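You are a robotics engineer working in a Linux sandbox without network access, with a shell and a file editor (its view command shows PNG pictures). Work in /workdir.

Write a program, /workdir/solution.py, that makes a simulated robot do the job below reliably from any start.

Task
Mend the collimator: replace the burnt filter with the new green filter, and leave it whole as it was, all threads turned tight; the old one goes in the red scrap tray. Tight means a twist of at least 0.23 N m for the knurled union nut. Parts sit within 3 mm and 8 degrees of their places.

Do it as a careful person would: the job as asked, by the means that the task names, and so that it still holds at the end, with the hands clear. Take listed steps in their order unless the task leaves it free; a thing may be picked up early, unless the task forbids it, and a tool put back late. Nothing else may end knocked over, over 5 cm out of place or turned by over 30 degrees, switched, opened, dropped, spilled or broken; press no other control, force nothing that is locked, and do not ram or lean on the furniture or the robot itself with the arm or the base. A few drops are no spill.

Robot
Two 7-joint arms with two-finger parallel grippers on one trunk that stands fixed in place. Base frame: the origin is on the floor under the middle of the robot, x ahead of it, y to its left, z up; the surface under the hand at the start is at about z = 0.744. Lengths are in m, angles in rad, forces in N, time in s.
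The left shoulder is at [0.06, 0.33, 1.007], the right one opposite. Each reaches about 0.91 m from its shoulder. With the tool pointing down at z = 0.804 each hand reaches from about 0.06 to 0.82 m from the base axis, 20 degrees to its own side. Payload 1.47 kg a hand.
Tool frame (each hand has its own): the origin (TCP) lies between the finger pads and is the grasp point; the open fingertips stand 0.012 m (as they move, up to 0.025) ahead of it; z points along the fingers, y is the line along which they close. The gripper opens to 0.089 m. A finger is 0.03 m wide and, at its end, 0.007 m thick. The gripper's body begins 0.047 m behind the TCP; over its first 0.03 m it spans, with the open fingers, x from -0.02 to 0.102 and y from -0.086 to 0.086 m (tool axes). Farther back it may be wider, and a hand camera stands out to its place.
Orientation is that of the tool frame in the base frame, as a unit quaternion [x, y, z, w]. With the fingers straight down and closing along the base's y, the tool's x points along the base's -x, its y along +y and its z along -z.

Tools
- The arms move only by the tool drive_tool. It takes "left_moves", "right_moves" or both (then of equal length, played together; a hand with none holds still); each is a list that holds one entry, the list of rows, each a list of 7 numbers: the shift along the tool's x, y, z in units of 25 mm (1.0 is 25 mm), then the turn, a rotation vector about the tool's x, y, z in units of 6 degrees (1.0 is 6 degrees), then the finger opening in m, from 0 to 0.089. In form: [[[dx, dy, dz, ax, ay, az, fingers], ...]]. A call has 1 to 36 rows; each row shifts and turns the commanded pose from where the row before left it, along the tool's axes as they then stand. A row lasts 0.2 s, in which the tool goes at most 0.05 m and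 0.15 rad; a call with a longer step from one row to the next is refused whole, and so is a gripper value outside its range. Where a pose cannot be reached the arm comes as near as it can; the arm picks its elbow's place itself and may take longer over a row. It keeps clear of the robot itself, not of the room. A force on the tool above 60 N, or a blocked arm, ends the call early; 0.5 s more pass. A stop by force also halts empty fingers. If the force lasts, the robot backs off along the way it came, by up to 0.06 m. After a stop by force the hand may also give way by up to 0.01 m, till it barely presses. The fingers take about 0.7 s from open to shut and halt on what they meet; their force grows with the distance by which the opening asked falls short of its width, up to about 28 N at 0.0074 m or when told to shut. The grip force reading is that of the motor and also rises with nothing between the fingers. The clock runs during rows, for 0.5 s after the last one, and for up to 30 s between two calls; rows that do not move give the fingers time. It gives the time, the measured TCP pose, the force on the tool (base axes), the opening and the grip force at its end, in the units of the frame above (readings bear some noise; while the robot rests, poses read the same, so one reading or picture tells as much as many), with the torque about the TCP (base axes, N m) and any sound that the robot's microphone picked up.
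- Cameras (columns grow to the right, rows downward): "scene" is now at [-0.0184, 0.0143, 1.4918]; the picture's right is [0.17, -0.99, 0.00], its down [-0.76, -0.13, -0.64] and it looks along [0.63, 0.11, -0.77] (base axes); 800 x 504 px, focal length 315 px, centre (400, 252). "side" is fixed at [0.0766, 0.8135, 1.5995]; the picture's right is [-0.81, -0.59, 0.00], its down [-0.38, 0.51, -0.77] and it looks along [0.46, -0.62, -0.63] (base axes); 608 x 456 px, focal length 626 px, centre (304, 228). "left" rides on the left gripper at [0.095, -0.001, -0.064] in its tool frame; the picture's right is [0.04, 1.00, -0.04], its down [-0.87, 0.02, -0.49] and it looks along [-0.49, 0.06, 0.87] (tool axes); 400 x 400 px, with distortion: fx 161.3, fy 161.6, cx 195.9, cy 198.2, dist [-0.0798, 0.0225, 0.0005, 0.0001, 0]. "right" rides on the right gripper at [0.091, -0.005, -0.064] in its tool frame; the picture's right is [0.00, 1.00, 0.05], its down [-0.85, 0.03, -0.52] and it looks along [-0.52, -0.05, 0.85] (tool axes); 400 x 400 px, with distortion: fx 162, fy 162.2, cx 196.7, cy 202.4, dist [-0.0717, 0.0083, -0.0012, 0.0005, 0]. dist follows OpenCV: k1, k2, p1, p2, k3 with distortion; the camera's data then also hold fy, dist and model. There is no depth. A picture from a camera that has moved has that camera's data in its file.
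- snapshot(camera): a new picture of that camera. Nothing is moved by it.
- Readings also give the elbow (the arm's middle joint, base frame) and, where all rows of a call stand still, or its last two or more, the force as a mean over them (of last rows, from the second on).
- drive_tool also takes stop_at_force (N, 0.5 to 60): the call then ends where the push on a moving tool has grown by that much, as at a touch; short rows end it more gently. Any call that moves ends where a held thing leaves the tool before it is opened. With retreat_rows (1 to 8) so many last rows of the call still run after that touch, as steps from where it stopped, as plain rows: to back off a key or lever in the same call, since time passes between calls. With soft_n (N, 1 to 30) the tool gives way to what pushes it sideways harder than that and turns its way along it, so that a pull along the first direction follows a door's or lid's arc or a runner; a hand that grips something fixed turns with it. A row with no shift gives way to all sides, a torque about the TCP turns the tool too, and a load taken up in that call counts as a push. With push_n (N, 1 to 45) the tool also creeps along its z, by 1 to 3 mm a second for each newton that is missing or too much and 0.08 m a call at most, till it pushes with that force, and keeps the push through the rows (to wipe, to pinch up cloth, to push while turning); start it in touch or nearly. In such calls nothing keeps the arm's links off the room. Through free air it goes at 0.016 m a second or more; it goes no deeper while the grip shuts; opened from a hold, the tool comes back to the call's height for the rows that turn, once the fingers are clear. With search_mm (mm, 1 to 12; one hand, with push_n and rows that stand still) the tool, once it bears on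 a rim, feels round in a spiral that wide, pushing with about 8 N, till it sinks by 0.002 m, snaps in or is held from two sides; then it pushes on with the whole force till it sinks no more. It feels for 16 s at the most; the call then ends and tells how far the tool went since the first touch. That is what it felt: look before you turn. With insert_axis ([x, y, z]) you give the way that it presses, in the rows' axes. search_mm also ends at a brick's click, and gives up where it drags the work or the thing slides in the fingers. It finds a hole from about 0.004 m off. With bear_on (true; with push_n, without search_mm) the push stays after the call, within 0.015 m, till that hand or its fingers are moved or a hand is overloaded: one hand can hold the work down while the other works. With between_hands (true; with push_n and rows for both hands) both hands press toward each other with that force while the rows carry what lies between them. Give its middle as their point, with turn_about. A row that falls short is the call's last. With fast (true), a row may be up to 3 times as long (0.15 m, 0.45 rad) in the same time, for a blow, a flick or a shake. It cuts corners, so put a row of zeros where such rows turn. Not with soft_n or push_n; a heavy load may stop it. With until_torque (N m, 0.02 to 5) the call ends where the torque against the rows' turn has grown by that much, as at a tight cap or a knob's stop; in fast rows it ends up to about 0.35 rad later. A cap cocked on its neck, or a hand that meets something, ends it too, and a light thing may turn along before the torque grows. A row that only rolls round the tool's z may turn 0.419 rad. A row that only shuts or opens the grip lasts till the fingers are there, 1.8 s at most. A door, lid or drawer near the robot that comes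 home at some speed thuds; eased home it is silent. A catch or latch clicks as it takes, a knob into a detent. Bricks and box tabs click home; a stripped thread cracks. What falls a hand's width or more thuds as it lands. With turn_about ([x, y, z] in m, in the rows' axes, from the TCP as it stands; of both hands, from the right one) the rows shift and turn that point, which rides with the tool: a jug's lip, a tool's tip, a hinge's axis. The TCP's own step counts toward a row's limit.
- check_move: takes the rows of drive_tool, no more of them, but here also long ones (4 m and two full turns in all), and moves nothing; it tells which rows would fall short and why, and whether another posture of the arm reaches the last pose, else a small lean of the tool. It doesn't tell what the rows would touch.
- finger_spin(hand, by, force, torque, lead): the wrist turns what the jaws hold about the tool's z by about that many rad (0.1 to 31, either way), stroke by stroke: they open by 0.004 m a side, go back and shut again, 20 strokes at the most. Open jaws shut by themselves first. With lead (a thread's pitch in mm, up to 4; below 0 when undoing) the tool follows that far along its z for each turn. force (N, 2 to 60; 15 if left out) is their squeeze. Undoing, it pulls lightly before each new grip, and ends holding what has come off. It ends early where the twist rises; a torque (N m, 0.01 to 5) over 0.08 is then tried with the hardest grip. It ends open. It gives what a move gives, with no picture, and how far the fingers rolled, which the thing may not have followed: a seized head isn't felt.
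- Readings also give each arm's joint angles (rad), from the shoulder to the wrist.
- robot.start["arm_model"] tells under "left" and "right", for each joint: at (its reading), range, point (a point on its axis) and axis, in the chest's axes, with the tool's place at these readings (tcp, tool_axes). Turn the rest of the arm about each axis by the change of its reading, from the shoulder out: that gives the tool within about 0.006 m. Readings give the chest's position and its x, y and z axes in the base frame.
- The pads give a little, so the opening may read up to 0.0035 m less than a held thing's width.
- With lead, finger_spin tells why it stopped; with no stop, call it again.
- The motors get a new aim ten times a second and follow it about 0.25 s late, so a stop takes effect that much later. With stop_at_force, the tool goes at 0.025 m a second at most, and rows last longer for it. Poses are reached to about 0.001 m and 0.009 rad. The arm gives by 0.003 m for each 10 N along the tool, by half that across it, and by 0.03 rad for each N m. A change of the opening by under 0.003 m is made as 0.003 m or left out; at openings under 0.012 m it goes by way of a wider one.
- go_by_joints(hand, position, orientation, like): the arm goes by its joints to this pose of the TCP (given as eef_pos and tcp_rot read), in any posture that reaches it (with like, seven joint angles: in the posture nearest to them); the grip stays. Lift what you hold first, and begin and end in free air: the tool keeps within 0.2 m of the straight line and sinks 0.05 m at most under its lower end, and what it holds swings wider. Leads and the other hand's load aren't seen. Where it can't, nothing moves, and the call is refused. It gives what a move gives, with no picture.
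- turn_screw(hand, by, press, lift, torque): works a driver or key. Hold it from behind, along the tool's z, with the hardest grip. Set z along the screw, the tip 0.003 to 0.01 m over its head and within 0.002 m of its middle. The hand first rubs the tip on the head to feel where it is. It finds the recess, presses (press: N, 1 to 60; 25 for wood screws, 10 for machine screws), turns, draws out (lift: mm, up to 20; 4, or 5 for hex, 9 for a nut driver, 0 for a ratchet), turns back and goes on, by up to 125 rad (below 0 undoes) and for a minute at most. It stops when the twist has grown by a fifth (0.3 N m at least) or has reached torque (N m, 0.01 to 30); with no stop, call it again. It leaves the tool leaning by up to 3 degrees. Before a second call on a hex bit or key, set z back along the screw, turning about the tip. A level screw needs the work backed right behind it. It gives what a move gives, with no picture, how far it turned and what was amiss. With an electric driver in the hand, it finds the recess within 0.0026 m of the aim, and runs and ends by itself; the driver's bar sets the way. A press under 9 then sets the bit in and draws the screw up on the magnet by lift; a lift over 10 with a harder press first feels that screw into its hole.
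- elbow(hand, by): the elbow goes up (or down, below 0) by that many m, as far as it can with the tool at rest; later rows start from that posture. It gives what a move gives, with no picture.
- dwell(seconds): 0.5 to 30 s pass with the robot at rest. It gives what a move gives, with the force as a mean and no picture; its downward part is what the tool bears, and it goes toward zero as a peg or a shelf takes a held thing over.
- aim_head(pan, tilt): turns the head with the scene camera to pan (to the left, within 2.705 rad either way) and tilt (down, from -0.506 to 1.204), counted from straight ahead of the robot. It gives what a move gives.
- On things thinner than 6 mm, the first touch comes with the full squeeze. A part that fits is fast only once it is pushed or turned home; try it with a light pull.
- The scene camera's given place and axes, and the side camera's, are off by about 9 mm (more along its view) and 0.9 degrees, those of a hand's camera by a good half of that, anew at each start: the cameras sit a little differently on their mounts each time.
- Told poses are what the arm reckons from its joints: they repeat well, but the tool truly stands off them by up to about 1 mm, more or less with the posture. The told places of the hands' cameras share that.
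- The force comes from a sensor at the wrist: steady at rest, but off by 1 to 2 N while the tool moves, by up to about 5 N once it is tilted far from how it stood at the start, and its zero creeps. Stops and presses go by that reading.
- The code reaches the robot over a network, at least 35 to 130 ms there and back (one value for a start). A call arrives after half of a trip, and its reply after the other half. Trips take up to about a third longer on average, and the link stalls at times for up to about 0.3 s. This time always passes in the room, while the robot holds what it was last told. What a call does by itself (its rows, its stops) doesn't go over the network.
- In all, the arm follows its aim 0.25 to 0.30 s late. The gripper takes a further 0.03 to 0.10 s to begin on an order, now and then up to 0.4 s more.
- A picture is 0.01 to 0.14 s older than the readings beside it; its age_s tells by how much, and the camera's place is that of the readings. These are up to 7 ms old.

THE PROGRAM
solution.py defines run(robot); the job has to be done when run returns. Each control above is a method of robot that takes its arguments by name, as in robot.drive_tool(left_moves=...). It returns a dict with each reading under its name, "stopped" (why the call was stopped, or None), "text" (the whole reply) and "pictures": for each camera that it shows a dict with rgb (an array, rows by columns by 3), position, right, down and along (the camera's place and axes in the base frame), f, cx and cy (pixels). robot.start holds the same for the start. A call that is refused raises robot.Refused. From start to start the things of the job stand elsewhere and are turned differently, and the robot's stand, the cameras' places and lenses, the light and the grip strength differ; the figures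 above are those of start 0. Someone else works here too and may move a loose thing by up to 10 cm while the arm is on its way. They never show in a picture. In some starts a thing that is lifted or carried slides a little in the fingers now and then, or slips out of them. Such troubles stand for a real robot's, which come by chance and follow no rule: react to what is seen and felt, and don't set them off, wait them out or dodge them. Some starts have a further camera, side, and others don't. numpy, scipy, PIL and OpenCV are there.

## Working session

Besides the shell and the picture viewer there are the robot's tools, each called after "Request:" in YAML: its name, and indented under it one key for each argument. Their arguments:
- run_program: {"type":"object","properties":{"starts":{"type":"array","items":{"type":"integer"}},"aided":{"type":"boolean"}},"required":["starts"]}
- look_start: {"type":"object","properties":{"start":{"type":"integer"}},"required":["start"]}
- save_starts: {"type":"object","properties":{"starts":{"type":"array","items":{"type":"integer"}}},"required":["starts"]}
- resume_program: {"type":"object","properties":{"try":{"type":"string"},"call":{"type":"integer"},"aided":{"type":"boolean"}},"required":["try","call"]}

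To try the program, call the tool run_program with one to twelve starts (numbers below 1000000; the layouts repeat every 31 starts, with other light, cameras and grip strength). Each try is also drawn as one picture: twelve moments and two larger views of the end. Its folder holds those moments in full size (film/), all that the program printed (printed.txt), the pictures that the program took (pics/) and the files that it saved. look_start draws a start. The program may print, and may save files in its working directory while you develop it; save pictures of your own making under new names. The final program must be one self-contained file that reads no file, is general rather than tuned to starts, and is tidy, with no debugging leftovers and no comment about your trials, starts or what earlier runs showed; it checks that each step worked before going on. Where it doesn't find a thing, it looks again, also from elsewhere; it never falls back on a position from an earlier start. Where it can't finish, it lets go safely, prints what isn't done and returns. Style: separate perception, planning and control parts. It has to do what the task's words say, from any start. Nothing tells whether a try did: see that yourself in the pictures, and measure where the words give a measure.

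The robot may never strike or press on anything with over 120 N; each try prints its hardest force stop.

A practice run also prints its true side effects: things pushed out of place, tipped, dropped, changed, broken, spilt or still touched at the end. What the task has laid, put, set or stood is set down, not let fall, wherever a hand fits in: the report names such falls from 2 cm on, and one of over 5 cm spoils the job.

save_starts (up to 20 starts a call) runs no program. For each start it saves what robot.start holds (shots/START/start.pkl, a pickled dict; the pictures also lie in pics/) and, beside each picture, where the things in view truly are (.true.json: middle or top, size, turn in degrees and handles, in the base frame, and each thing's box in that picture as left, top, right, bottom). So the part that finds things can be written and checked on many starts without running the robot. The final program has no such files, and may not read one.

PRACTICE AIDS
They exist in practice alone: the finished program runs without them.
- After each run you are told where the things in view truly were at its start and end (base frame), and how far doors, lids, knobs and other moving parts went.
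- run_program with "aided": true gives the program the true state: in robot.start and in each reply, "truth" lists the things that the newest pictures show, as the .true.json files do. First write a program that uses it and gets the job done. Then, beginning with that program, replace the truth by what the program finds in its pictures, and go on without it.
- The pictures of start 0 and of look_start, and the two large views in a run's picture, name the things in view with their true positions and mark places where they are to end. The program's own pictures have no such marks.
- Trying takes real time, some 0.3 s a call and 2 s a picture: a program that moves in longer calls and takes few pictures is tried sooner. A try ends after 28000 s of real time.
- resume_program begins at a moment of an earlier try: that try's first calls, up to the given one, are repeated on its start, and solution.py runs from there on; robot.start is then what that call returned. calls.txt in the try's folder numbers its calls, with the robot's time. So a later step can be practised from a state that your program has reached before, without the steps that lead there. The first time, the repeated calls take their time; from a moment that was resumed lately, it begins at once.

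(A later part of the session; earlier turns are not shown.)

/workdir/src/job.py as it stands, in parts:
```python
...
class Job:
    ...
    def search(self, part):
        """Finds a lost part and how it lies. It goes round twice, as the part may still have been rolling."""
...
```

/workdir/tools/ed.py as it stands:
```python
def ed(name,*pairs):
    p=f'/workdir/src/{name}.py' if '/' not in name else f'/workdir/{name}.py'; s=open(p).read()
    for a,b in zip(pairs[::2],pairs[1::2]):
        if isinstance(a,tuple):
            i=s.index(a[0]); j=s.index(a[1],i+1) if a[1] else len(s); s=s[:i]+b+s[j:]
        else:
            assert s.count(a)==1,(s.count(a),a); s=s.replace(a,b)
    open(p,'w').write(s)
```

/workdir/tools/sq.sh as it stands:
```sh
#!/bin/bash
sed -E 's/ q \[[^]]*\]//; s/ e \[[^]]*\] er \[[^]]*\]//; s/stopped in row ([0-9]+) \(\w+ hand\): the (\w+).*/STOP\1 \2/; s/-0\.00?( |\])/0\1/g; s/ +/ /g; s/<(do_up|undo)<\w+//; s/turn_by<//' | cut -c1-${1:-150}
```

View /workdir/runs/019_start108/film.png

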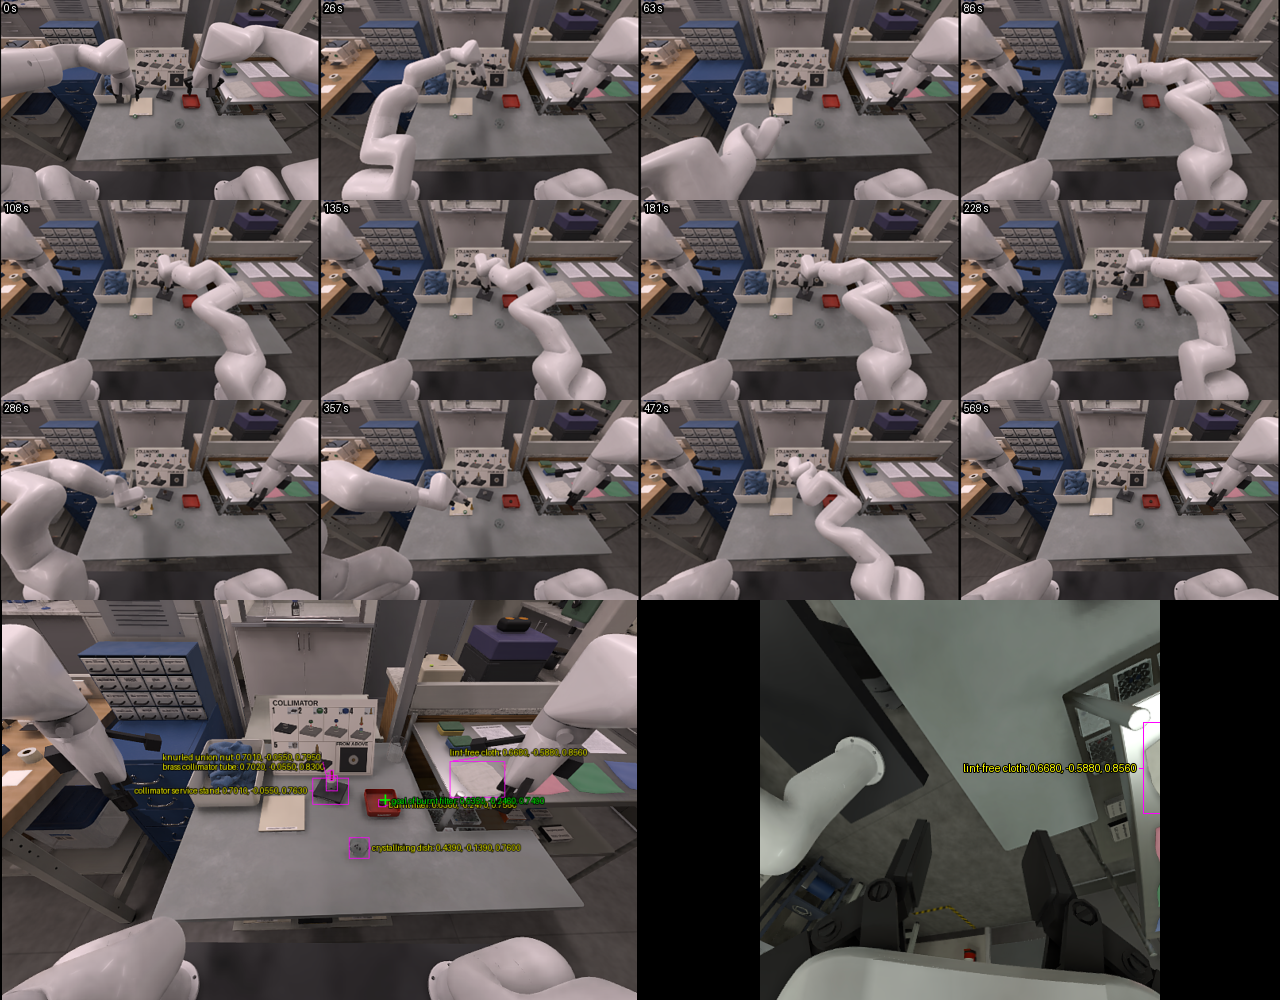

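```bash
cd /workdir && PYTHONPATH=tools python3 - <<'E'
from ed import ed
ed('job','np.median(twists[-5:])','sorted(twists)[-3]')
E
cat > tools/slips.py <<'E'
import glob,re,sys
for f in sorted(glob.glob(f'/workdir/runs/{sys.argv[1]}/log.txt')):
    L=open(f).read().split('\n'); g=None; last=-9
    for i,l in enumerate(L):
        P=lambda l:list(map(float,re.search(r' p \[(.*?)\]',l)[1].split()))
        if 'jaws<grip' in l: g=P(l)
        if l[:1]=='D': d=l
        if l[:1]=='!' and 'slipped' in l:
            if i>last+1: p=P(d); print(f.split('/')[3].replace('_start',':'),l.split('the ')[1].split()[1],d.split()[3].split('<')[1],'xy %.0f up %.0f'%(((p[0]-g[0])**2+(p[1]-g[1])**2)**.5,p[2]-g[2]),end=' | ')
            last=i
E
python3 tools/slips.py '01[2-9]*'; echo; grep -n -A5 "^> deliver burnt" runs/019_start104/log.txt | tools/sq.sh 100
```

```text
013:19 tube lift xy 0 up 20 | 013:20 disc travel xy 0 up 83 | 013:20 tube travel xy 0 up 25 | 013:20 tube travel xy 3 up 56 | 013:20 tube lift xy 1 up 21 | 013:20 tube lift xy 0 up 20 | 015:22 nut lift xy 1 up 62 | 015:23 nut bring_over xy 0 up 129 | 015:26 disc travel xy 7 up 80 | 015:30 nut lift xy 1 up 75 | 015:30 filter travel xy 16 up 68 | 017:19 tube travel xy 4 up 91 | 017:29 tube travel xy 97 up 19 | 017:29 tube travel xy 61 up 91 | 017:29 tube travel xy 7 up 91 | 017:29 nut lift xy 0 up 20 | 018:19 tube travel xy 302 up 19 | 018:19 tube travel xy 1 up 63 | 019:108 tube travel xy 211 up 20 | 
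162:> deliver burnt filter / scrap tray / scrap tray
163-D126 t212 l go<travel<bring_over n13 p [ 516.9 -211.7 809.4] roll 0.43 tilt 0.17 F [ 0.3 0.6 -0.
164-V30 call127 bring_over
165- S track scrap tray True share 0.81 moved [-1.1 -0.5 0. ] err [ 0. 0.7 -1.9] yaw -124.0
166-D128 t214 l feel<touch_down<set_down n8 p [ 516.8 -212.1 777.4] roll 0.43 tilt 0.17 F [0.3 0.4 0
167-D129 t218 l feel<touch_down<set_down n18 p [ 518.3 -212.8 770.4] roll 0.44 tilt 0.17 F [0.2 0.7 
```

```bash
cd /workdir; ls; cat tools/build.sh; wc -l src/*.py; cat src/job.py
```

```text
pics
runs
shots
solution.py
src
start0
tmp
tools
#!/bin/bash
# build.sh [hook files...]
cd /workdir
python3 - "$@" <<'P'
import sys
s='\n\n\n'.join(open(f'src/{n}.py').read().strip('\n') for n in 'geo vis things plan ctl job'.split())+'\n'
for h in sys.argv[1:]: s+=open(f'tools/{h}.py').read()
compile(s,'solution.py','exec'); open('solution.py','w').write(s); print(len(s.splitlines()),'lines')
P
  160 src/ctl.py
  106 src/geo.py
  555 src/job.py
  294 src/plan.py
  467 src/things.py
  183 src/vis.py
 1765 total
# ======================================================================================================================
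# Control: turning the nut
# ======================================================================================================================

LEAD = 0.0015 / (2 * np.pi)
SNUG, TIGHT, AT_STOP = 0.11, 0.25, 0.40
HOLD_DOWN = 20.0
SEATED_RISE = 0.35 * THREAD_LENGTH


class Turner:
    """Turns the nut on the stand in strokes."""

    def __init__(self, planner, arm, tilt):
        self.planner, self.scene, self.arm, self.tilt = planner, planner.scene, arm, tilt
        self.nut = self.scene.nut
        self.span = planner.span(arm, tilt)

    @property
    def roll(self):
        return wrap(split_axes(self.arm.aim.R)[1] - self.arm.outward(self.nut.pose.p))

    @property
    def twist(self):
        return self.arm.wrench[1, 2]

    def pose(self, roll):
        return self.planner.grasp(self.nut, self.nut.pose, self.arm.outward(self.nut.pose.p) + roll, self.tilt)

    def regrip(self, roll):
        """Lets go, rolls to where a stroke begins and grips the nut again."""
        arm = self.arm
        if not arm.opening:
            arm.release(0.014)
        count = 1 + int(abs(roll - self.roll) / (0.25 if self.tilt else 0.4))
        if arm.drive([self.pose(angle) for angle in np.linspace(self.roll, roll, count + 1)[1:]], fast=True):
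            raise Mishap("the hand met something while going round the union nut")
        arm.tare()
        arm.grip(self.nut)

    def turn_by(self, angle, press=0.0, **options):
        """Turns the nut round the axis on which the jaws have centred, following its thread; tells if it was stopped."""
        scene, hand, start = self.scene, self.arm.pose, self.roll
        across = at_level(hand.R[:, 1], 0)
        scene.plate.pose = slid(scene.plate.pose, *across[:2] * ((hand.p - self.nut.pose.p) @ across))
        scene.restack()
        hold = relative(self.pose(start), hand).p
        angles = np.linspace(0, angle, 2 + int(abs(angle) / 0.13))[1:]
        poses = [self.pose(start + done) for done in angles]
        stopped = self.arm.drive([Pose(placed(hold, pose) + (LEAD * done - GIVE[2] * press) * UP, pose.R)
                                  for done, pose in zip(angles, poses)], **options)
        scene.nut_rise = np.clip(scene.nut_rise + LEAD * (self.roll - start), 0, THREAD_LENGTH)
        scene.restack()
        return bool(stopped)

    def stroke(self, end, limit, press):
        """Turns the nut till the tool's roll is at the end; tells whether the twist reached the limit before."""
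        count = 1 + int(abs(end - self.roll) / 1.4)
        angle = (end - self.roll) / count
        return any(self.turn_by(angle, press, until_torque=max(0.08, limit + np.sign(angle) * self.twist))
                   for _ in range(count))

    def nudge(self, angle, press):
        """Turns the nut a little, and shifts the aim toward bearing straight down on it with that force."""
        arm, swing = self.arm, turn(angle * UP)
        lever = arm.pose.p - self.nut.pose.p
        shift = swing @ lever - lever + 1.4 * GIVE * np.clip(arm.wrench[0] - press * UP, -9, 9)
        arm.drive([Pose(arm.aim.p + shift, swing @ arm.aim.R)])

    def bear_down(self, angles):
        """Turns the nut in steps, pressing so that the stand stays put, but less as the pads slide; yields the twists."""
        height = self.arm.pose.p[2]
        for angle in angles:
            self.nudge(angle, HOLD_DOWN * np.clip(1 - (height - self.arm.pose.p[2]) / 0.004, 0, 1))
            yield self.twist

    def ease_off(self):
        for _ in range(10):
            if np.linalg.norm(self.arm.wrench[0]) > 2:
                self.nudge(0, -1)

    def lifts_off(self):
        """Tries the nut with a light pull."""
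        height = self.arm.pose.p[2]
        return not self.arm.feel(raised(self.arm.aim, 0.007), 5, step=0.0012) and self.arm.pose.p[2] > height + 0.0045

    def loosen(self):
        for count, twist in enumerate(self.bear_down([0] * 4 + [0.08] * 11)):
            if count > 5 and twist > -0.07:
                break
        self.ease_off()

    def undo(self):
        """Unscrews the nut, and ends holding it just above the thread."""
        for count in range(int(8 * np.pi / self.span) + 2):
            self.regrip(-self.span)
            if not count and self.scene.nut_rise < SEATED_RISE:
                self.loosen()
            held = relative(self.arm.pose, self.nut.pose)
            if self.scene.nut_rise < THREAD_LENGTH or not self.lifts_off():
                if self.stroke(self.span, 0.75, -2.0):
                    self.stroke(max(self.roll - 0.3, -self.span - 0.1), 0.3, 0)
                if not self.lifts_off():
                    continue
            self.scene.nut_rise = THREAD_LENGTH
            self.nut.pose = Pose(chained(self.arm.pose, held).p, np.eye(3))
            return
        raise Unfinished("the union nut doesn't come off")

    def do_up(self):
        """Runs the nut down till it resists and tightens it. It must have gone down its whole thread."""
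        for _ in range(int(8 * np.pi / self.span) + 4):
            if self.roll < 0.3 - self.span:
                self.regrip(self.span)
            if self.stroke(-self.span, 0.12, 1.5) and self.tighten():
                if self.scene.nut_rise > SEATED_RISE:
                    self.scene.sound_layers = 0
                    raise Mishap("the union nut jams on its thread")
                return
        raise Mishap("the union nut doesn't take its thread")

    def tighten(self):
        """Turns on in small steps, to the nut's stop or till something gives; tells false if the nut still runs freely."""
        if self.roll < 0.7 - self.span:
            self.regrip(self.span)
        twists = []
        for twist in self.bear_down([-0.03] * 28):
            twists.append(twist)
            if twist > AT_STOP or sum(twists) > 4.2 or len(twists) > 4 and max(twists[-4:]) < 0.07:
                break
        self.ease_off()
        borne = twists[-1] if twists[-1] > AT_STOP else sorted(twists)[-3]
        if SNUG < borne < TIGHT:
            raise Unfinished("something slips before the union nut is tight")
        return borne >= TIGHT


# ======================================================================================================================
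# Control: the job
# ======================================================================================================================

MOST_STEPS = 40
SURVEY_SPOTS = ((0.545, 0.14), (0.545, -0.02))
FURTHER_SPOTS = ((0.47, 0.26), (0.42, 0.05), (0.6, 0.3))


class Job:
    def __init__(self, robot):
        self.robot = robot
        self.arms = [Arm(robot, "right"), Arm(robot, "left")]
        self.arm = self.arms[-1]
        self.scene = Scene()
        self.planner = Planner(self.scene, self.arms)
        self.first_views = {}
        self.just_found = []

    # ---- getting about

    def use(self, arm):
        """Gives the work area to one arm."""
        if arm is not self.arm or arm.contorted:
            self.rest()
        self.arm = arm

    def rest(self):
        arm = self.arm
        with suppress(Mishap):
            arm.go(within_reach(arm, Pose(at_level(arm.aim.p, 1.08), arm.aim.R)))
        if arm.pose.p[2] < 1.0:
            raise Mishap(f"the {arm.side} hand doesn't get clear of the table")
        arm.go_afresh(Pose(np.array([0.36, 1.2 * arm.shoulder[1], 1.1]), tool_axes(-arm.sense)))

    def travel(self, goal, opening=None):
        arm, load = self.arm, self.arm.load
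        if opening and not load:
            arm.opening = opening
        try:
            arm.go(*self.planner.way(arm, goal, max(arm.opening, arm.reading("grip_width")), load, arm.held))
        except Mishap:
            if arm.load is load:
                self.planner.shunned.append(goal)
            raise

    def by_nearness(self, point):
        return sorted(self.arms, key=lambda arm: apart(point, arm.shoulder) - 0.05 * (arm is self.arm))

    # ---- looking

    def overlook(self, point, height):
        """Takes a picture from about straight above a point."""
        heading = self.arm.outward(point)
        pose = Pose(at_level(point - 0.03 * toward(heading), self.scene.table + height), tool_axes(heading, 0.45))
        self.travel(within_reach(self.arm, pose), WIDE_OPEN)
        return self.arm.look()

    def look_over(self, arm, spots):
        """Takes pictures of the table from high above."""
        self.use(arm)
        views = []
        for x, y in spots:
            self.travel(Pose(np.array([x, arm.sense * y, 1.04]), tool_axes(0, 0.26)), WIDE_OPEN)
            views.append(arm.look())
        return views

    def look_round(self, arm, point):
        """Takes pictures of a point from near by, from as many sides as an arm gets to."""
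        views = []
        for pose in self.planner.viewpoints(arm, point, 3):
            self.use(arm)
            self.travel(pose, 0.07)
            views.append(arm.look())
        return views

    def find_slabs(self, views):
        """Finds the stand, the board and the tray, adding views from further places till all are seen."""
        further = list(product(reversed(self.arms), FURTHER_SPOTS))
        for slab in self.scene.slabs:
            while not self.scene.discover(slab, sum(views.values(), [])):
                if not further:
                    raise Unfinished(f"the {slab.name} isn't to be seen")
                arm, spot = further.pop(0)
                views[arm] += self.look_over(arm, [spot])

    def calibrate(self, views):
        for _ in range(2):
            changes, share = self.scene.measure([views[arm] for arm in self.arms])
            for arm, change in zip(self.arms, changes):
                arm.mount = arm.mount + change
                views[arm] = [view.remounted(change) for view in views[arm]]
        self.scene.map_strangers(sum(views.values(), []))
        return share

    def survey(self):
        """Finds the slabs, measures the collimator and sets the cameras' mounts right."""
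        scene, views = self.scene, {}
        for _ in range(3):
            for arm in self.arms:
                seen = self.look_over(arm, SURVEY_SPOTS)
                change = mount_from_fingers(seen)
                arm.mount, views[arm] = arm.mount + change, [view.remounted(change) for view in seen]
            self.find_slabs(views)
            self.calibrate(views)
            for arm in reversed(self.arms):
                views[arm] += self.look_round(arm, scene.tube.middle)
            if self.keep_sight(scene.plate, views[self.arm][-1]) and self.calibrate(views) > 0.5:
                break
        self.first_views = {arm: [(view, scene.cover(view)) for view in views[arm]] for arm in self.arms}
        scene.new.last_seen = scene.board.pose.p

    def keep_sight(self, slab, view):
        """Updates a slab's place, looking from higher up if need be; tells whether the view has it where it was."""
        before = slab.pose.p
        if self.scene.track(slab, view):
            return apart(slab.pose.p, before) < 0.006
        for shift, height in (((0, 0, 0), 0.17), ((-0.06, 0.08, 0), 0.26), ((-0.06, -0.08, 0), 0.26)):
            if self.scene.track(slab, self.overlook(before + shift, height)):
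                return False
        raise Unfinished(f"the {slab.name} isn't to be seen")

    def likely_spots(self, part):
        """Looks for a lost part, first where it was and then farther around. The steel nut has no colour to go by."""
        scene, arms = self.scene, self.by_nearness(part.last_seen)
        if part is not scene.nut:
            self.use(arms[0])
            yield from scene.spots_like(part, [self.overlook(part.last_seen, 0.16)])[:2]
        for arm in arms:
            views = self.look_over(arm, SURVEY_SPOTS)
            for slab in scene.slabs:
                scene.track(slab, min(views, key=lambda view: apart(view.p, slab.pose.p)))
            if part is not scene.nut:
                yield from scene.spots_like(part, views + self.look_over(arm, FURTHER_SPOTS))[:3]
            yield from scene.spots_changed(part, views, self.first_views[arm])[:3]

    def search(self, part):
        """Finds a lost part and how it lies. It goes round twice, as the part may still have been rolling."""
        for _ in range(2):
            tried = []
            for spot in self.likely_spots(part):
                if all(apart(spot, old) > 0.02 for old in tried):
                    tried.append(spot)
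                    self.scene.map_strangers([], [spot])
                    views = self.look_round(self.by_nearness(spot)[0], spot + part.height / 2 * UP)
                    if views and self.scene.inspect(part, views, spot):
                        self.just_found.append(part)
                        return self.scene.map_strangers(views)
        raise Unfinished(f"the {part.name} isn't to be found")

    def take_stock(self):
        """Sees what is on the stand, which may be a part that has fallen back, and what is still on the board."""
        scene = self.scene
        fallen = [part for part in scene.parts if not part.pose and apart(part.last_seen, scene.plate.pose.p) < 0.03]
        scene.stack += fallen[:1]
        scene.restack()
        for _ in range(2):
            top = scene.stack[-1].middle if scene.stack else scene.seat(scene.new)
            views = self.look_round(self.by_nearness(top)[0], top + 0.02 * UP) or [self.overlook(top, 0.17)]
            if self.keep_sight(scene.plate, views[0]):
                break
        scene.check_stack(views)
        if scene.loose:
            scene.check_loose(self.overlook(scene.board.pose.p, 0.16))

    def sight(self, part):
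        """Takes a new look at a part that isn't held and at its neighbours; tells whether all are where they were."""
        scene, view = self.scene, self.arm.look()
        if part in scene.stack:
            return self.keep_sight(scene.plate, view)
        if not scene.follow(part, [view]) and self.just_found.count(part) < 2:
            part.lose()
        return scene.check_loose(view, spare=self.just_found + [part])

    def sight_load(self, view):
        """Sees how far the held part has slid down in the fingers; tells whether it was seen."""
        part = self.arm.load
        drops = np.arange(0, part.height - part.pinch + part.bite - 0.005, 0.007)
        seen = self.scene.follow(part, [view], (0.0002, 0.0002, 0.004), drops)
        self.arm.take(part)
        return seen

    # ---- picking

    def reach_round(self, part, grasp):
        """Brings the open jaws down around a part; gives up, with the hand clear, if something has been moved."""
        arm, hold = self.arm, grasp.p - part.pose.p
        top = self.scene.tube if part in self.scene.stack and part is self.scene.nut else part
        above = max(HOVER, placed(top.points, top.pose)[:, 2].max() + 0.04 - grasp.p[2])
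        self.travel(raised(grasp, above), part.gap(relative(grasp, part.pose)) + JAW_ROOM)
        if not self.sight(part):
            return False
        grasp = Pose(part.pose.p + hold, grasp.R)
        arm.go(raised(grasp, above - 0.008))
        if arm.feel(arm.trued(grasp), 6):
            raise Mishap(f"the fingers met something on the way to the {part.name}")
        if apart(grasp.p, arm.pose.p) > 0.001:
            arm.drive([arm.trued(grasp)])
        return True

    def lift(self, part, height):
        """Sees how a part sits in the jaws and lifts it straight up."""
        arm, scene = self.arm, self.scene
        part.pose = chained(arm.pose, part.squeezed(relative(arm.pose, part.pose)))
        scene.follow(part, [arm.look()])
        if part in scene.stack:
            scene.unstack()
        arm.take(part)
        self.just_found.clear()
        goal = raised(arm.aim, height)
        if arm.feel(goal, 8) and arm.feel(goal, 12):
            raise Mishap(f"the {part.name} is caught")

    def unscrew(self):
        scene, nut, strokes = self.scene, self.scene.nut, self.planner.strokes()
        if strokes is None:
            raise Unfinished("the union nut is out of reach")
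        self.use(strokes.arm)
        turner = Turner(self.planner, self.arm, strokes.tilt)
        if not self.reach_round(nut, turner.pose(0 if strokes.tilt else np.pi / 2 - strokes.span)):
            return False
        turner.undo()
        height = scene.tube.pose.p[2] + scene.tube.height + 0.01 - nut.pose.p[2]
        if not reaches(self.arm, raised(self.arm.aim, height)):
            self.arm.drive([turner.pose(roll) for roll in np.arange(turner.roll, 0, -0.13)])
        self.lift(nut, height)
        return True

    def pick(self, part, goal):
        """Picks a part up; gives where it is to go first, or none if things weren't where they had been."""
        if part is self.scene.nut and part in self.scene.stack:
            return goal if self.unscrew() else None
        transfer = self.planner.transfer(part, goal, self.arm)
        if transfer is None:
            raise Unfinished(f"the {part.name} is out of reach")
        self.use(transfer.arm)
        try:
            if not self.reach_round(part, transfer.grasp):
                return None
            self.arm.grip(part)
        except Mishap:
            self.planner.shunned.append(transfer.grasp)
            raise
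        self.lift(part, 0.02)
        return transfer.goal

    # ---- placing

    def bring_over(self, part, stop, goal):
        """Carries the held part over its next stop; gives the tool's pose to set it down there, if there is one."""
        arm, scene = self.arm, self.scene
        for looked_before in (False, True):
            spots = None if stop is goal else self.planner.relay_spots(part, goal)
            pose = self.planner.placing(arm, part, arm.held, stop, spots).pose
            if pose is None:
                return None
            self.travel(raised(pose, HOVER + scene.tube.height * (part is scene.nut and stop is scene.plate)))
            view = arm.look()
            if stop is not scene.plate:
                if looked_before or pose.R[2, 0] > 0.55 or self.keep_sight(stop, view):
                    return pose
            elif self.keep_sight(stop, view) and (self.sight_load(view) or looked_before):
                return self.planner.setting(part, arm.held, pose.R, scene.seat(part))
        return None

    def set_down(self, part, pose, sure):
        """Sets a part on the board or in the tray. Unless it surely stands, it has to be looked at afresh."""
        arm, scene = self.arm, self.scene
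        arm.touch_down(pose, 3)
        if arm.pose.p[2] > pose.p[2] + 0.012:
            self.planner.shunned.append(pose)
            raise Mishap(f"something is in the way of the {part.name}")
        arm.release()
        standing = sure and lean_of(part.pose) < 0.2
        if standing:
            part.pose = Pose(at_level(part.pose.p, scene.level(part.pose.p)), np.eye(3))
        arm.go(raised(arm.aim, HOVER))
        if not (standing and scene.follow(part, [arm.look()])):
            part.lose()

    def over_seat(self, part):
        return part.pose.p[2] - self.scene.seat(part)[2]

    def insert(self, part, pose):
        """Sets a ring or the tube into its seat, feeling round for it if it lands on the rim, which may drag the stand."""
        arm, scene = self.arm, self.scene
        arm.touch_down(pose, 4)
        if self.over_seat(part) > 0.0012:
            self.sight_load(arm.look())
        landed = self.over_seat(part)
        if 0.0012 < landed < 0.007:
            arm.drive([arm.aim] * 5, push_n=5, search_mm=4, insert_axis=(-arm.aim.R[2]).tolist())
            arm.check_load()
            scene.plate.pose = slid(scene.plate.pose, *(part.pose.p - scene.plate.pose.p)[:2])
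            scene.restack()
        if not -0.004 < self.over_seat(part) < max(0.002, landed - 0.002):
            scene.sound_layers = max(0, len(scene.stack) - 1)
            raise Mishap(f"the {part.name} doesn't go into its seat")
        arm.release()
        scene.stack.append(part)
        scene.restack()
        arm.go(raised(Pose(arm.aim.p, pose.R), HOVER))
        view = arm.look()
        scene.track(scene.plate, view)
        if not scene.follow(part, [view]) or apart(part.pose.p, scene.seat(part)) > 0.0025:
            raise Mishap(f"the {part.name} doesn't sit in its seat")

    def screw_on(self, nut, pose):
        """Lowers the nut over the tube onto its thread and turns it tight."""
        arm, scene = self.arm, self.scene
        arm.go(Pose(at_level(pose.p, arm.aim.p[2] - 0.003), pose.R))
        arm.touch_down(pose, 3)
        if self.over_seat(nut) > 0.008:
            raise Mishap("the union nut doesn't get down to its thread")
        arm.load = None
        scene.stack.append(nut)
        scene.restack()
        Turner(self.planner, arm, np.arcsin(pose.R[2, 0]) * (pose.R[2, 0] > 0.05)).do_up()
        arm.release()
        arm.go(within_reach(arm, raised(arm.aim, 0.09)))

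    def deliver(self, part, stop, goal):
        """Takes the held part to the next stop on the way to its goal, or else to the board."""
        scene = self.scene
        pose = self.bring_over(part, stop, goal)
        if pose is None and stop is not scene.board:
            return self.deliver(part, scene.board, goal)
        if pose is None:
            raise Unfinished(f"there is no place within reach for the {part.name}")
        if stop is not scene.plate:
            return self.set_down(part, pose, sure=stop is goal)
        (self.screw_on if part is scene.nut else self.insert)(part, pose)
        scene.sound_layers = len(scene.stack)

    # ---- the steps

    def step(self):
        """Makes the next move; tells whether the job is done."""
        scene = self.scene
        if not scene.wanted and scene.tube not in scene.stack:
            view = self.overlook(scene.plate.pose.p, 0.13)
            if not self.keep_sight(scene.plate, view):
                return False
            scene.sort_rings(view)
        for part in scene.parts:
            if not part.pose:
                self.search(part)
        move = self.planner.next_move()
        if move is None:
            return True
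        part, goal = move
        try:
            stop = self.pick(part, goal)
            if stop:
                self.deliver(part, stop, goal)
        except Mishap:
            if part in scene.loose and not self.arm.load:
                part.lose()
            raise
        return False

    def back_off(self):
        """After a mishap: gets the hand clear and empty."""
        arm, scene = self.arm, self.scene
        if not arm.load and not arm.opening:
            arm.release()
        over_tube = scene.tube in scene.stack and apart(arm.aim.p, scene.plate.pose.p) < 0.05
        rise = max(0.01, scene.table + (0.18 if over_tube else 0.11) - arm.aim.p[2])
        arm.feel(within_reach(arm, raised(arm.aim, rise)), 15)
        if arm.load:
            self.deliver(arm.load, scene.board, scene.plate)

    def mend(self):
        shaken = False
        self.survey()
        for _ in range(MOST_STEPS):
            try:
                if shaken:
                    self.back_off()
                    self.take_stock()
                    shaken = False
                if self.step():
                    return
            except Mishap as mishap:
                print(f"Trying again: {mishap}.")
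                shaken = True
        raise Unfinished("too much has gone wrong")

    def left_to_do(self):
        scene = self.scene
        sound = scene.stack[:scene.sound_layers]
        steps = {"put the burnt filter in the tray": scene.old in scene.loose and scene.tray.beyond(scene.old.middle) < 0,
                 "fit the green filter": scene.new in sound,
                 "put the collimator together and tighten its nut": sound == scene.wanted}
        return [step for step, done in steps.items() if not done]

    def leave(self):
        """Sets down what is still held, on the board or else straight below, and takes the hand away."""
        arm, scene = self.arm, self.scene
        with suppress(Mishap, Unfinished, self.robot.Refused):
            if arm.load:
                self.back_off()
        with suppress(Mishap, self.robot.Refused):
            if arm.load:
                arm.feel(Pose(at_level(arm.aim.p, scene.table), arm.aim.R), 4)
            if not arm.opening:
                arm.release()
        with suppress(Mishap, Unfinished, self.robot.Refused):
            self.rest()


def run(robot):
    job = Job(robot)
    try:
        job.mend()
    except (Mishap, Unfinished, robot.Refused) as trouble:
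        print(f"Stopped: {trouble}. Not done: {'; '.join(job.left_to_do())}.")
    job.leave()
```

```bash
cd /workdir; cat src/ctl.py
```

```text
# ======================================================================================================================
# Control: one arm
# ======================================================================================================================

WIDE_OPEN = 0.089
GIVE = np.array([0.00015, 0.00015, 0.0003])


class Mishap(Exception):
    """A step went wrong and may be tried again."""


class Unfinished(Exception):
    """The job can't be completed."""


class Arm:
    """Moves one arm, and keeps its commanded pose, its readings and what it holds."""

    def __init__(self, robot, side):
        self.robot, self.side, self.reply = robot, side, robot.start
        model = robot.start["arm_model"][side]
        self.shoulder = np.array(robot.start["chest position"]) + model["point"][0]
        self.sense = np.sign(self.shoulder[1])
        self.aim, self.opening = self.pose, WIDE_OPEN
        self.mount, self.unloaded = np.zeros(6), np.zeros((2, 3))
        self.load = self.held = self.gap = None
        self.knocks = 0

    def reading(self, name):
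        return np.array(self.reply[f"{self.side}_{name}"], float)

    @property
    def pose(self):
        return Pose(self.reading("eef_pos"), Rotation.from_quat(self.reading("tcp_rot")).as_matrix())

    @property
    def roll(self):
        return self.sense * self.reading("joint angles")[6]

    @property
    def contorted(self):
        joints = self.reading("joint angles")
        return np.abs(joints[[0, 2, 4]]).max() > 1.9 or joints[5] < -0.2

    @property
    def wrench(self):
        """Force and torque on the tool since it was last in free air."""
        return np.array([self.reading("wrist_force"), self.reading("wrist_torque")]) - self.unloaded @ self.pose.R.T

    def tare(self):
        self.unloaded = self.unloaded + self.wrench @ self.pose.R

    def outward(self, point):
        return bearing(point - self.shoulder)

    def look(self):
        picture = dict(self.robot.snapshot(camera=self.side)["pictures"][self.side])
        return View(picture, self.pose, float(self.reading("grip_width")), self.mount)

    def drive(self, poses, **options):
        """Plays the poses as rows; gives why it was stopped, if it was."""
        for first in range(0, len(poses), 36):
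            path = [self.aim] + poses[first:first + 36]
            steps = [relative(before, after) for before, after in zip(path, path[1:])]
            rows = np.array([[*step.p / 0.025, *np.degrees(rotvec_of(step.R)) / 6, self.opening] for step in steps])
            self.reply = self.robot.drive_tool(**{f"{self.side}_moves": [rows.tolist()]}, **options)
            if self.load:
                self.load.pose = chained(self.pose, self.held)
            if self.reply["stopped"] or "push_n" in options:
                self.reckon_aim(Pose(self.pose.p, path[-1].R) if "stop_at_force" in options else self.pose)
                return self.reply["stopped"]
            self.reckon_aim(path[-1])
        return None

    def reckon_aim(self, aim):
        """The commanded pose isn't told: it can differ from the measured one only by the arm's give and its play."""
        force, torque = self.wrench
        relaxed = Pose(self.pose.p - GIVE * force, turn(-0.03 * torque) @ self.pose.R)
        play = relative(relaxed, aim)
        self.aim = chained(relaxed, Pose(np.clip(0.7 * play.p, -0.0008, 0.0008),
                                         turn(np.clip(0.7 * rotvec_of(play.R), -0.008, 0.008))))

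    def go(self, *corners):
        """Moves through free air by way of the corners, gently if something is held."""
        for _ in range(3):
            poses, start = [], self.aim
            for corner in corners:
                leg = between(self, start, corner, *((0.025, 0.14) if self.load else (0.035, 0.3)))
                poses += [within_reach(self, pose) for pose in leg + leg[-1:]]
                start = corner
            stopped = self.drive(poses[:-2] + [corners[-1]] * 2, fast=not self.load)
            self.check_load()
            miss = relative(corners[-1], self.pose)
            if stopped or np.linalg.norm(self.wrench[0]) > 12:
                self.knocks += 1
                raise (Mishap if self.knocks < 3 else Unfinished)(f"the {self.side} arm met something on its way")
            if np.linalg.norm(miss.p) < 0.004 and np.linalg.norm(rotvec_of(miss.R)) < 0.03:
                return self.tare()
            corners = corners[-1:]
        raise Mishap(f"the {self.side} arm doesn't get to its pose")

    def go_afresh(self, pose):
        """Goes to a pose high in free air, into a posture like the one at the start."""
        try:
            self.reply = self.robot.go_by_joints(hand=self.side, position=pose.p.tolist(),
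                                                 orientation=Rotation.from_matrix(pose.R).as_quat().tolist(),
                                                 like=list(self.robot.start[f"{self.side}_joint angles"]))
            self.aim = self.pose
        except self.robot.Refused:
            self.go(pose)

    def trued(self, pose):
        """The aim that brings the tool to a pose straight below, given how far it now stands beside its aim."""
        return Pose(pose.p + at_level(self.aim.p - self.pose.p, 0), pose.R)

    def feel(self, goal, force, step=0.005):
        """Moves straight to a pose or till it is resisted; tells whether it was."""
        stopped = self.drive(between(self, self.aim, goal, step, 0.05), stop_at_force=force)
        self.check_load()
        return bool(stopped)

    def touch_down(self, goal, force):
        """Lowers the tool toward the goal, and a little past it, till it bears on something."""
        self.feel(raised(self.trued(goal), 0.008), 4, step=0.004)
        goal, before = self.trued(goal), np.inf
        for _ in range(4):
            met = self.feel(raised(goal, -0.01), force, step=0.001)
            high = self.pose.p[2] - goal.p[2]
            if not met or high < 0.0007 or before - high < 0.0005:
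                break
            before = high

    def jaws(self, opening):
        self.opening = opening
        self.drive([self.aim])

    def holds(self):
        return -0.0045 < self.reading("grip_width") - self.gap < 0.003

    def grip(self, part):
        self.gap = part.gap(relative(self.pose, part.pose))
        self.jaws(0.0)
        if not self.holds():
            self.drive([self.aim] * 2)
        if not self.holds():
            raise Mishap(f"the jaws missed the {part.name}")

    def take(self, part):
        self.load, self.held = part, relative(self.pose, part.pose)

    def release(self, room=JAW_ROOM):
        self.load = None
        self.jaws(min(WIDE_OPEN, float(self.reading("grip_width")) + room))

    def check_load(self):
        if self.load and not self.holds():
            part, self.load = self.load, None
            part.lose()
            raise Mishap(f"the {part.name} slipped out")
```

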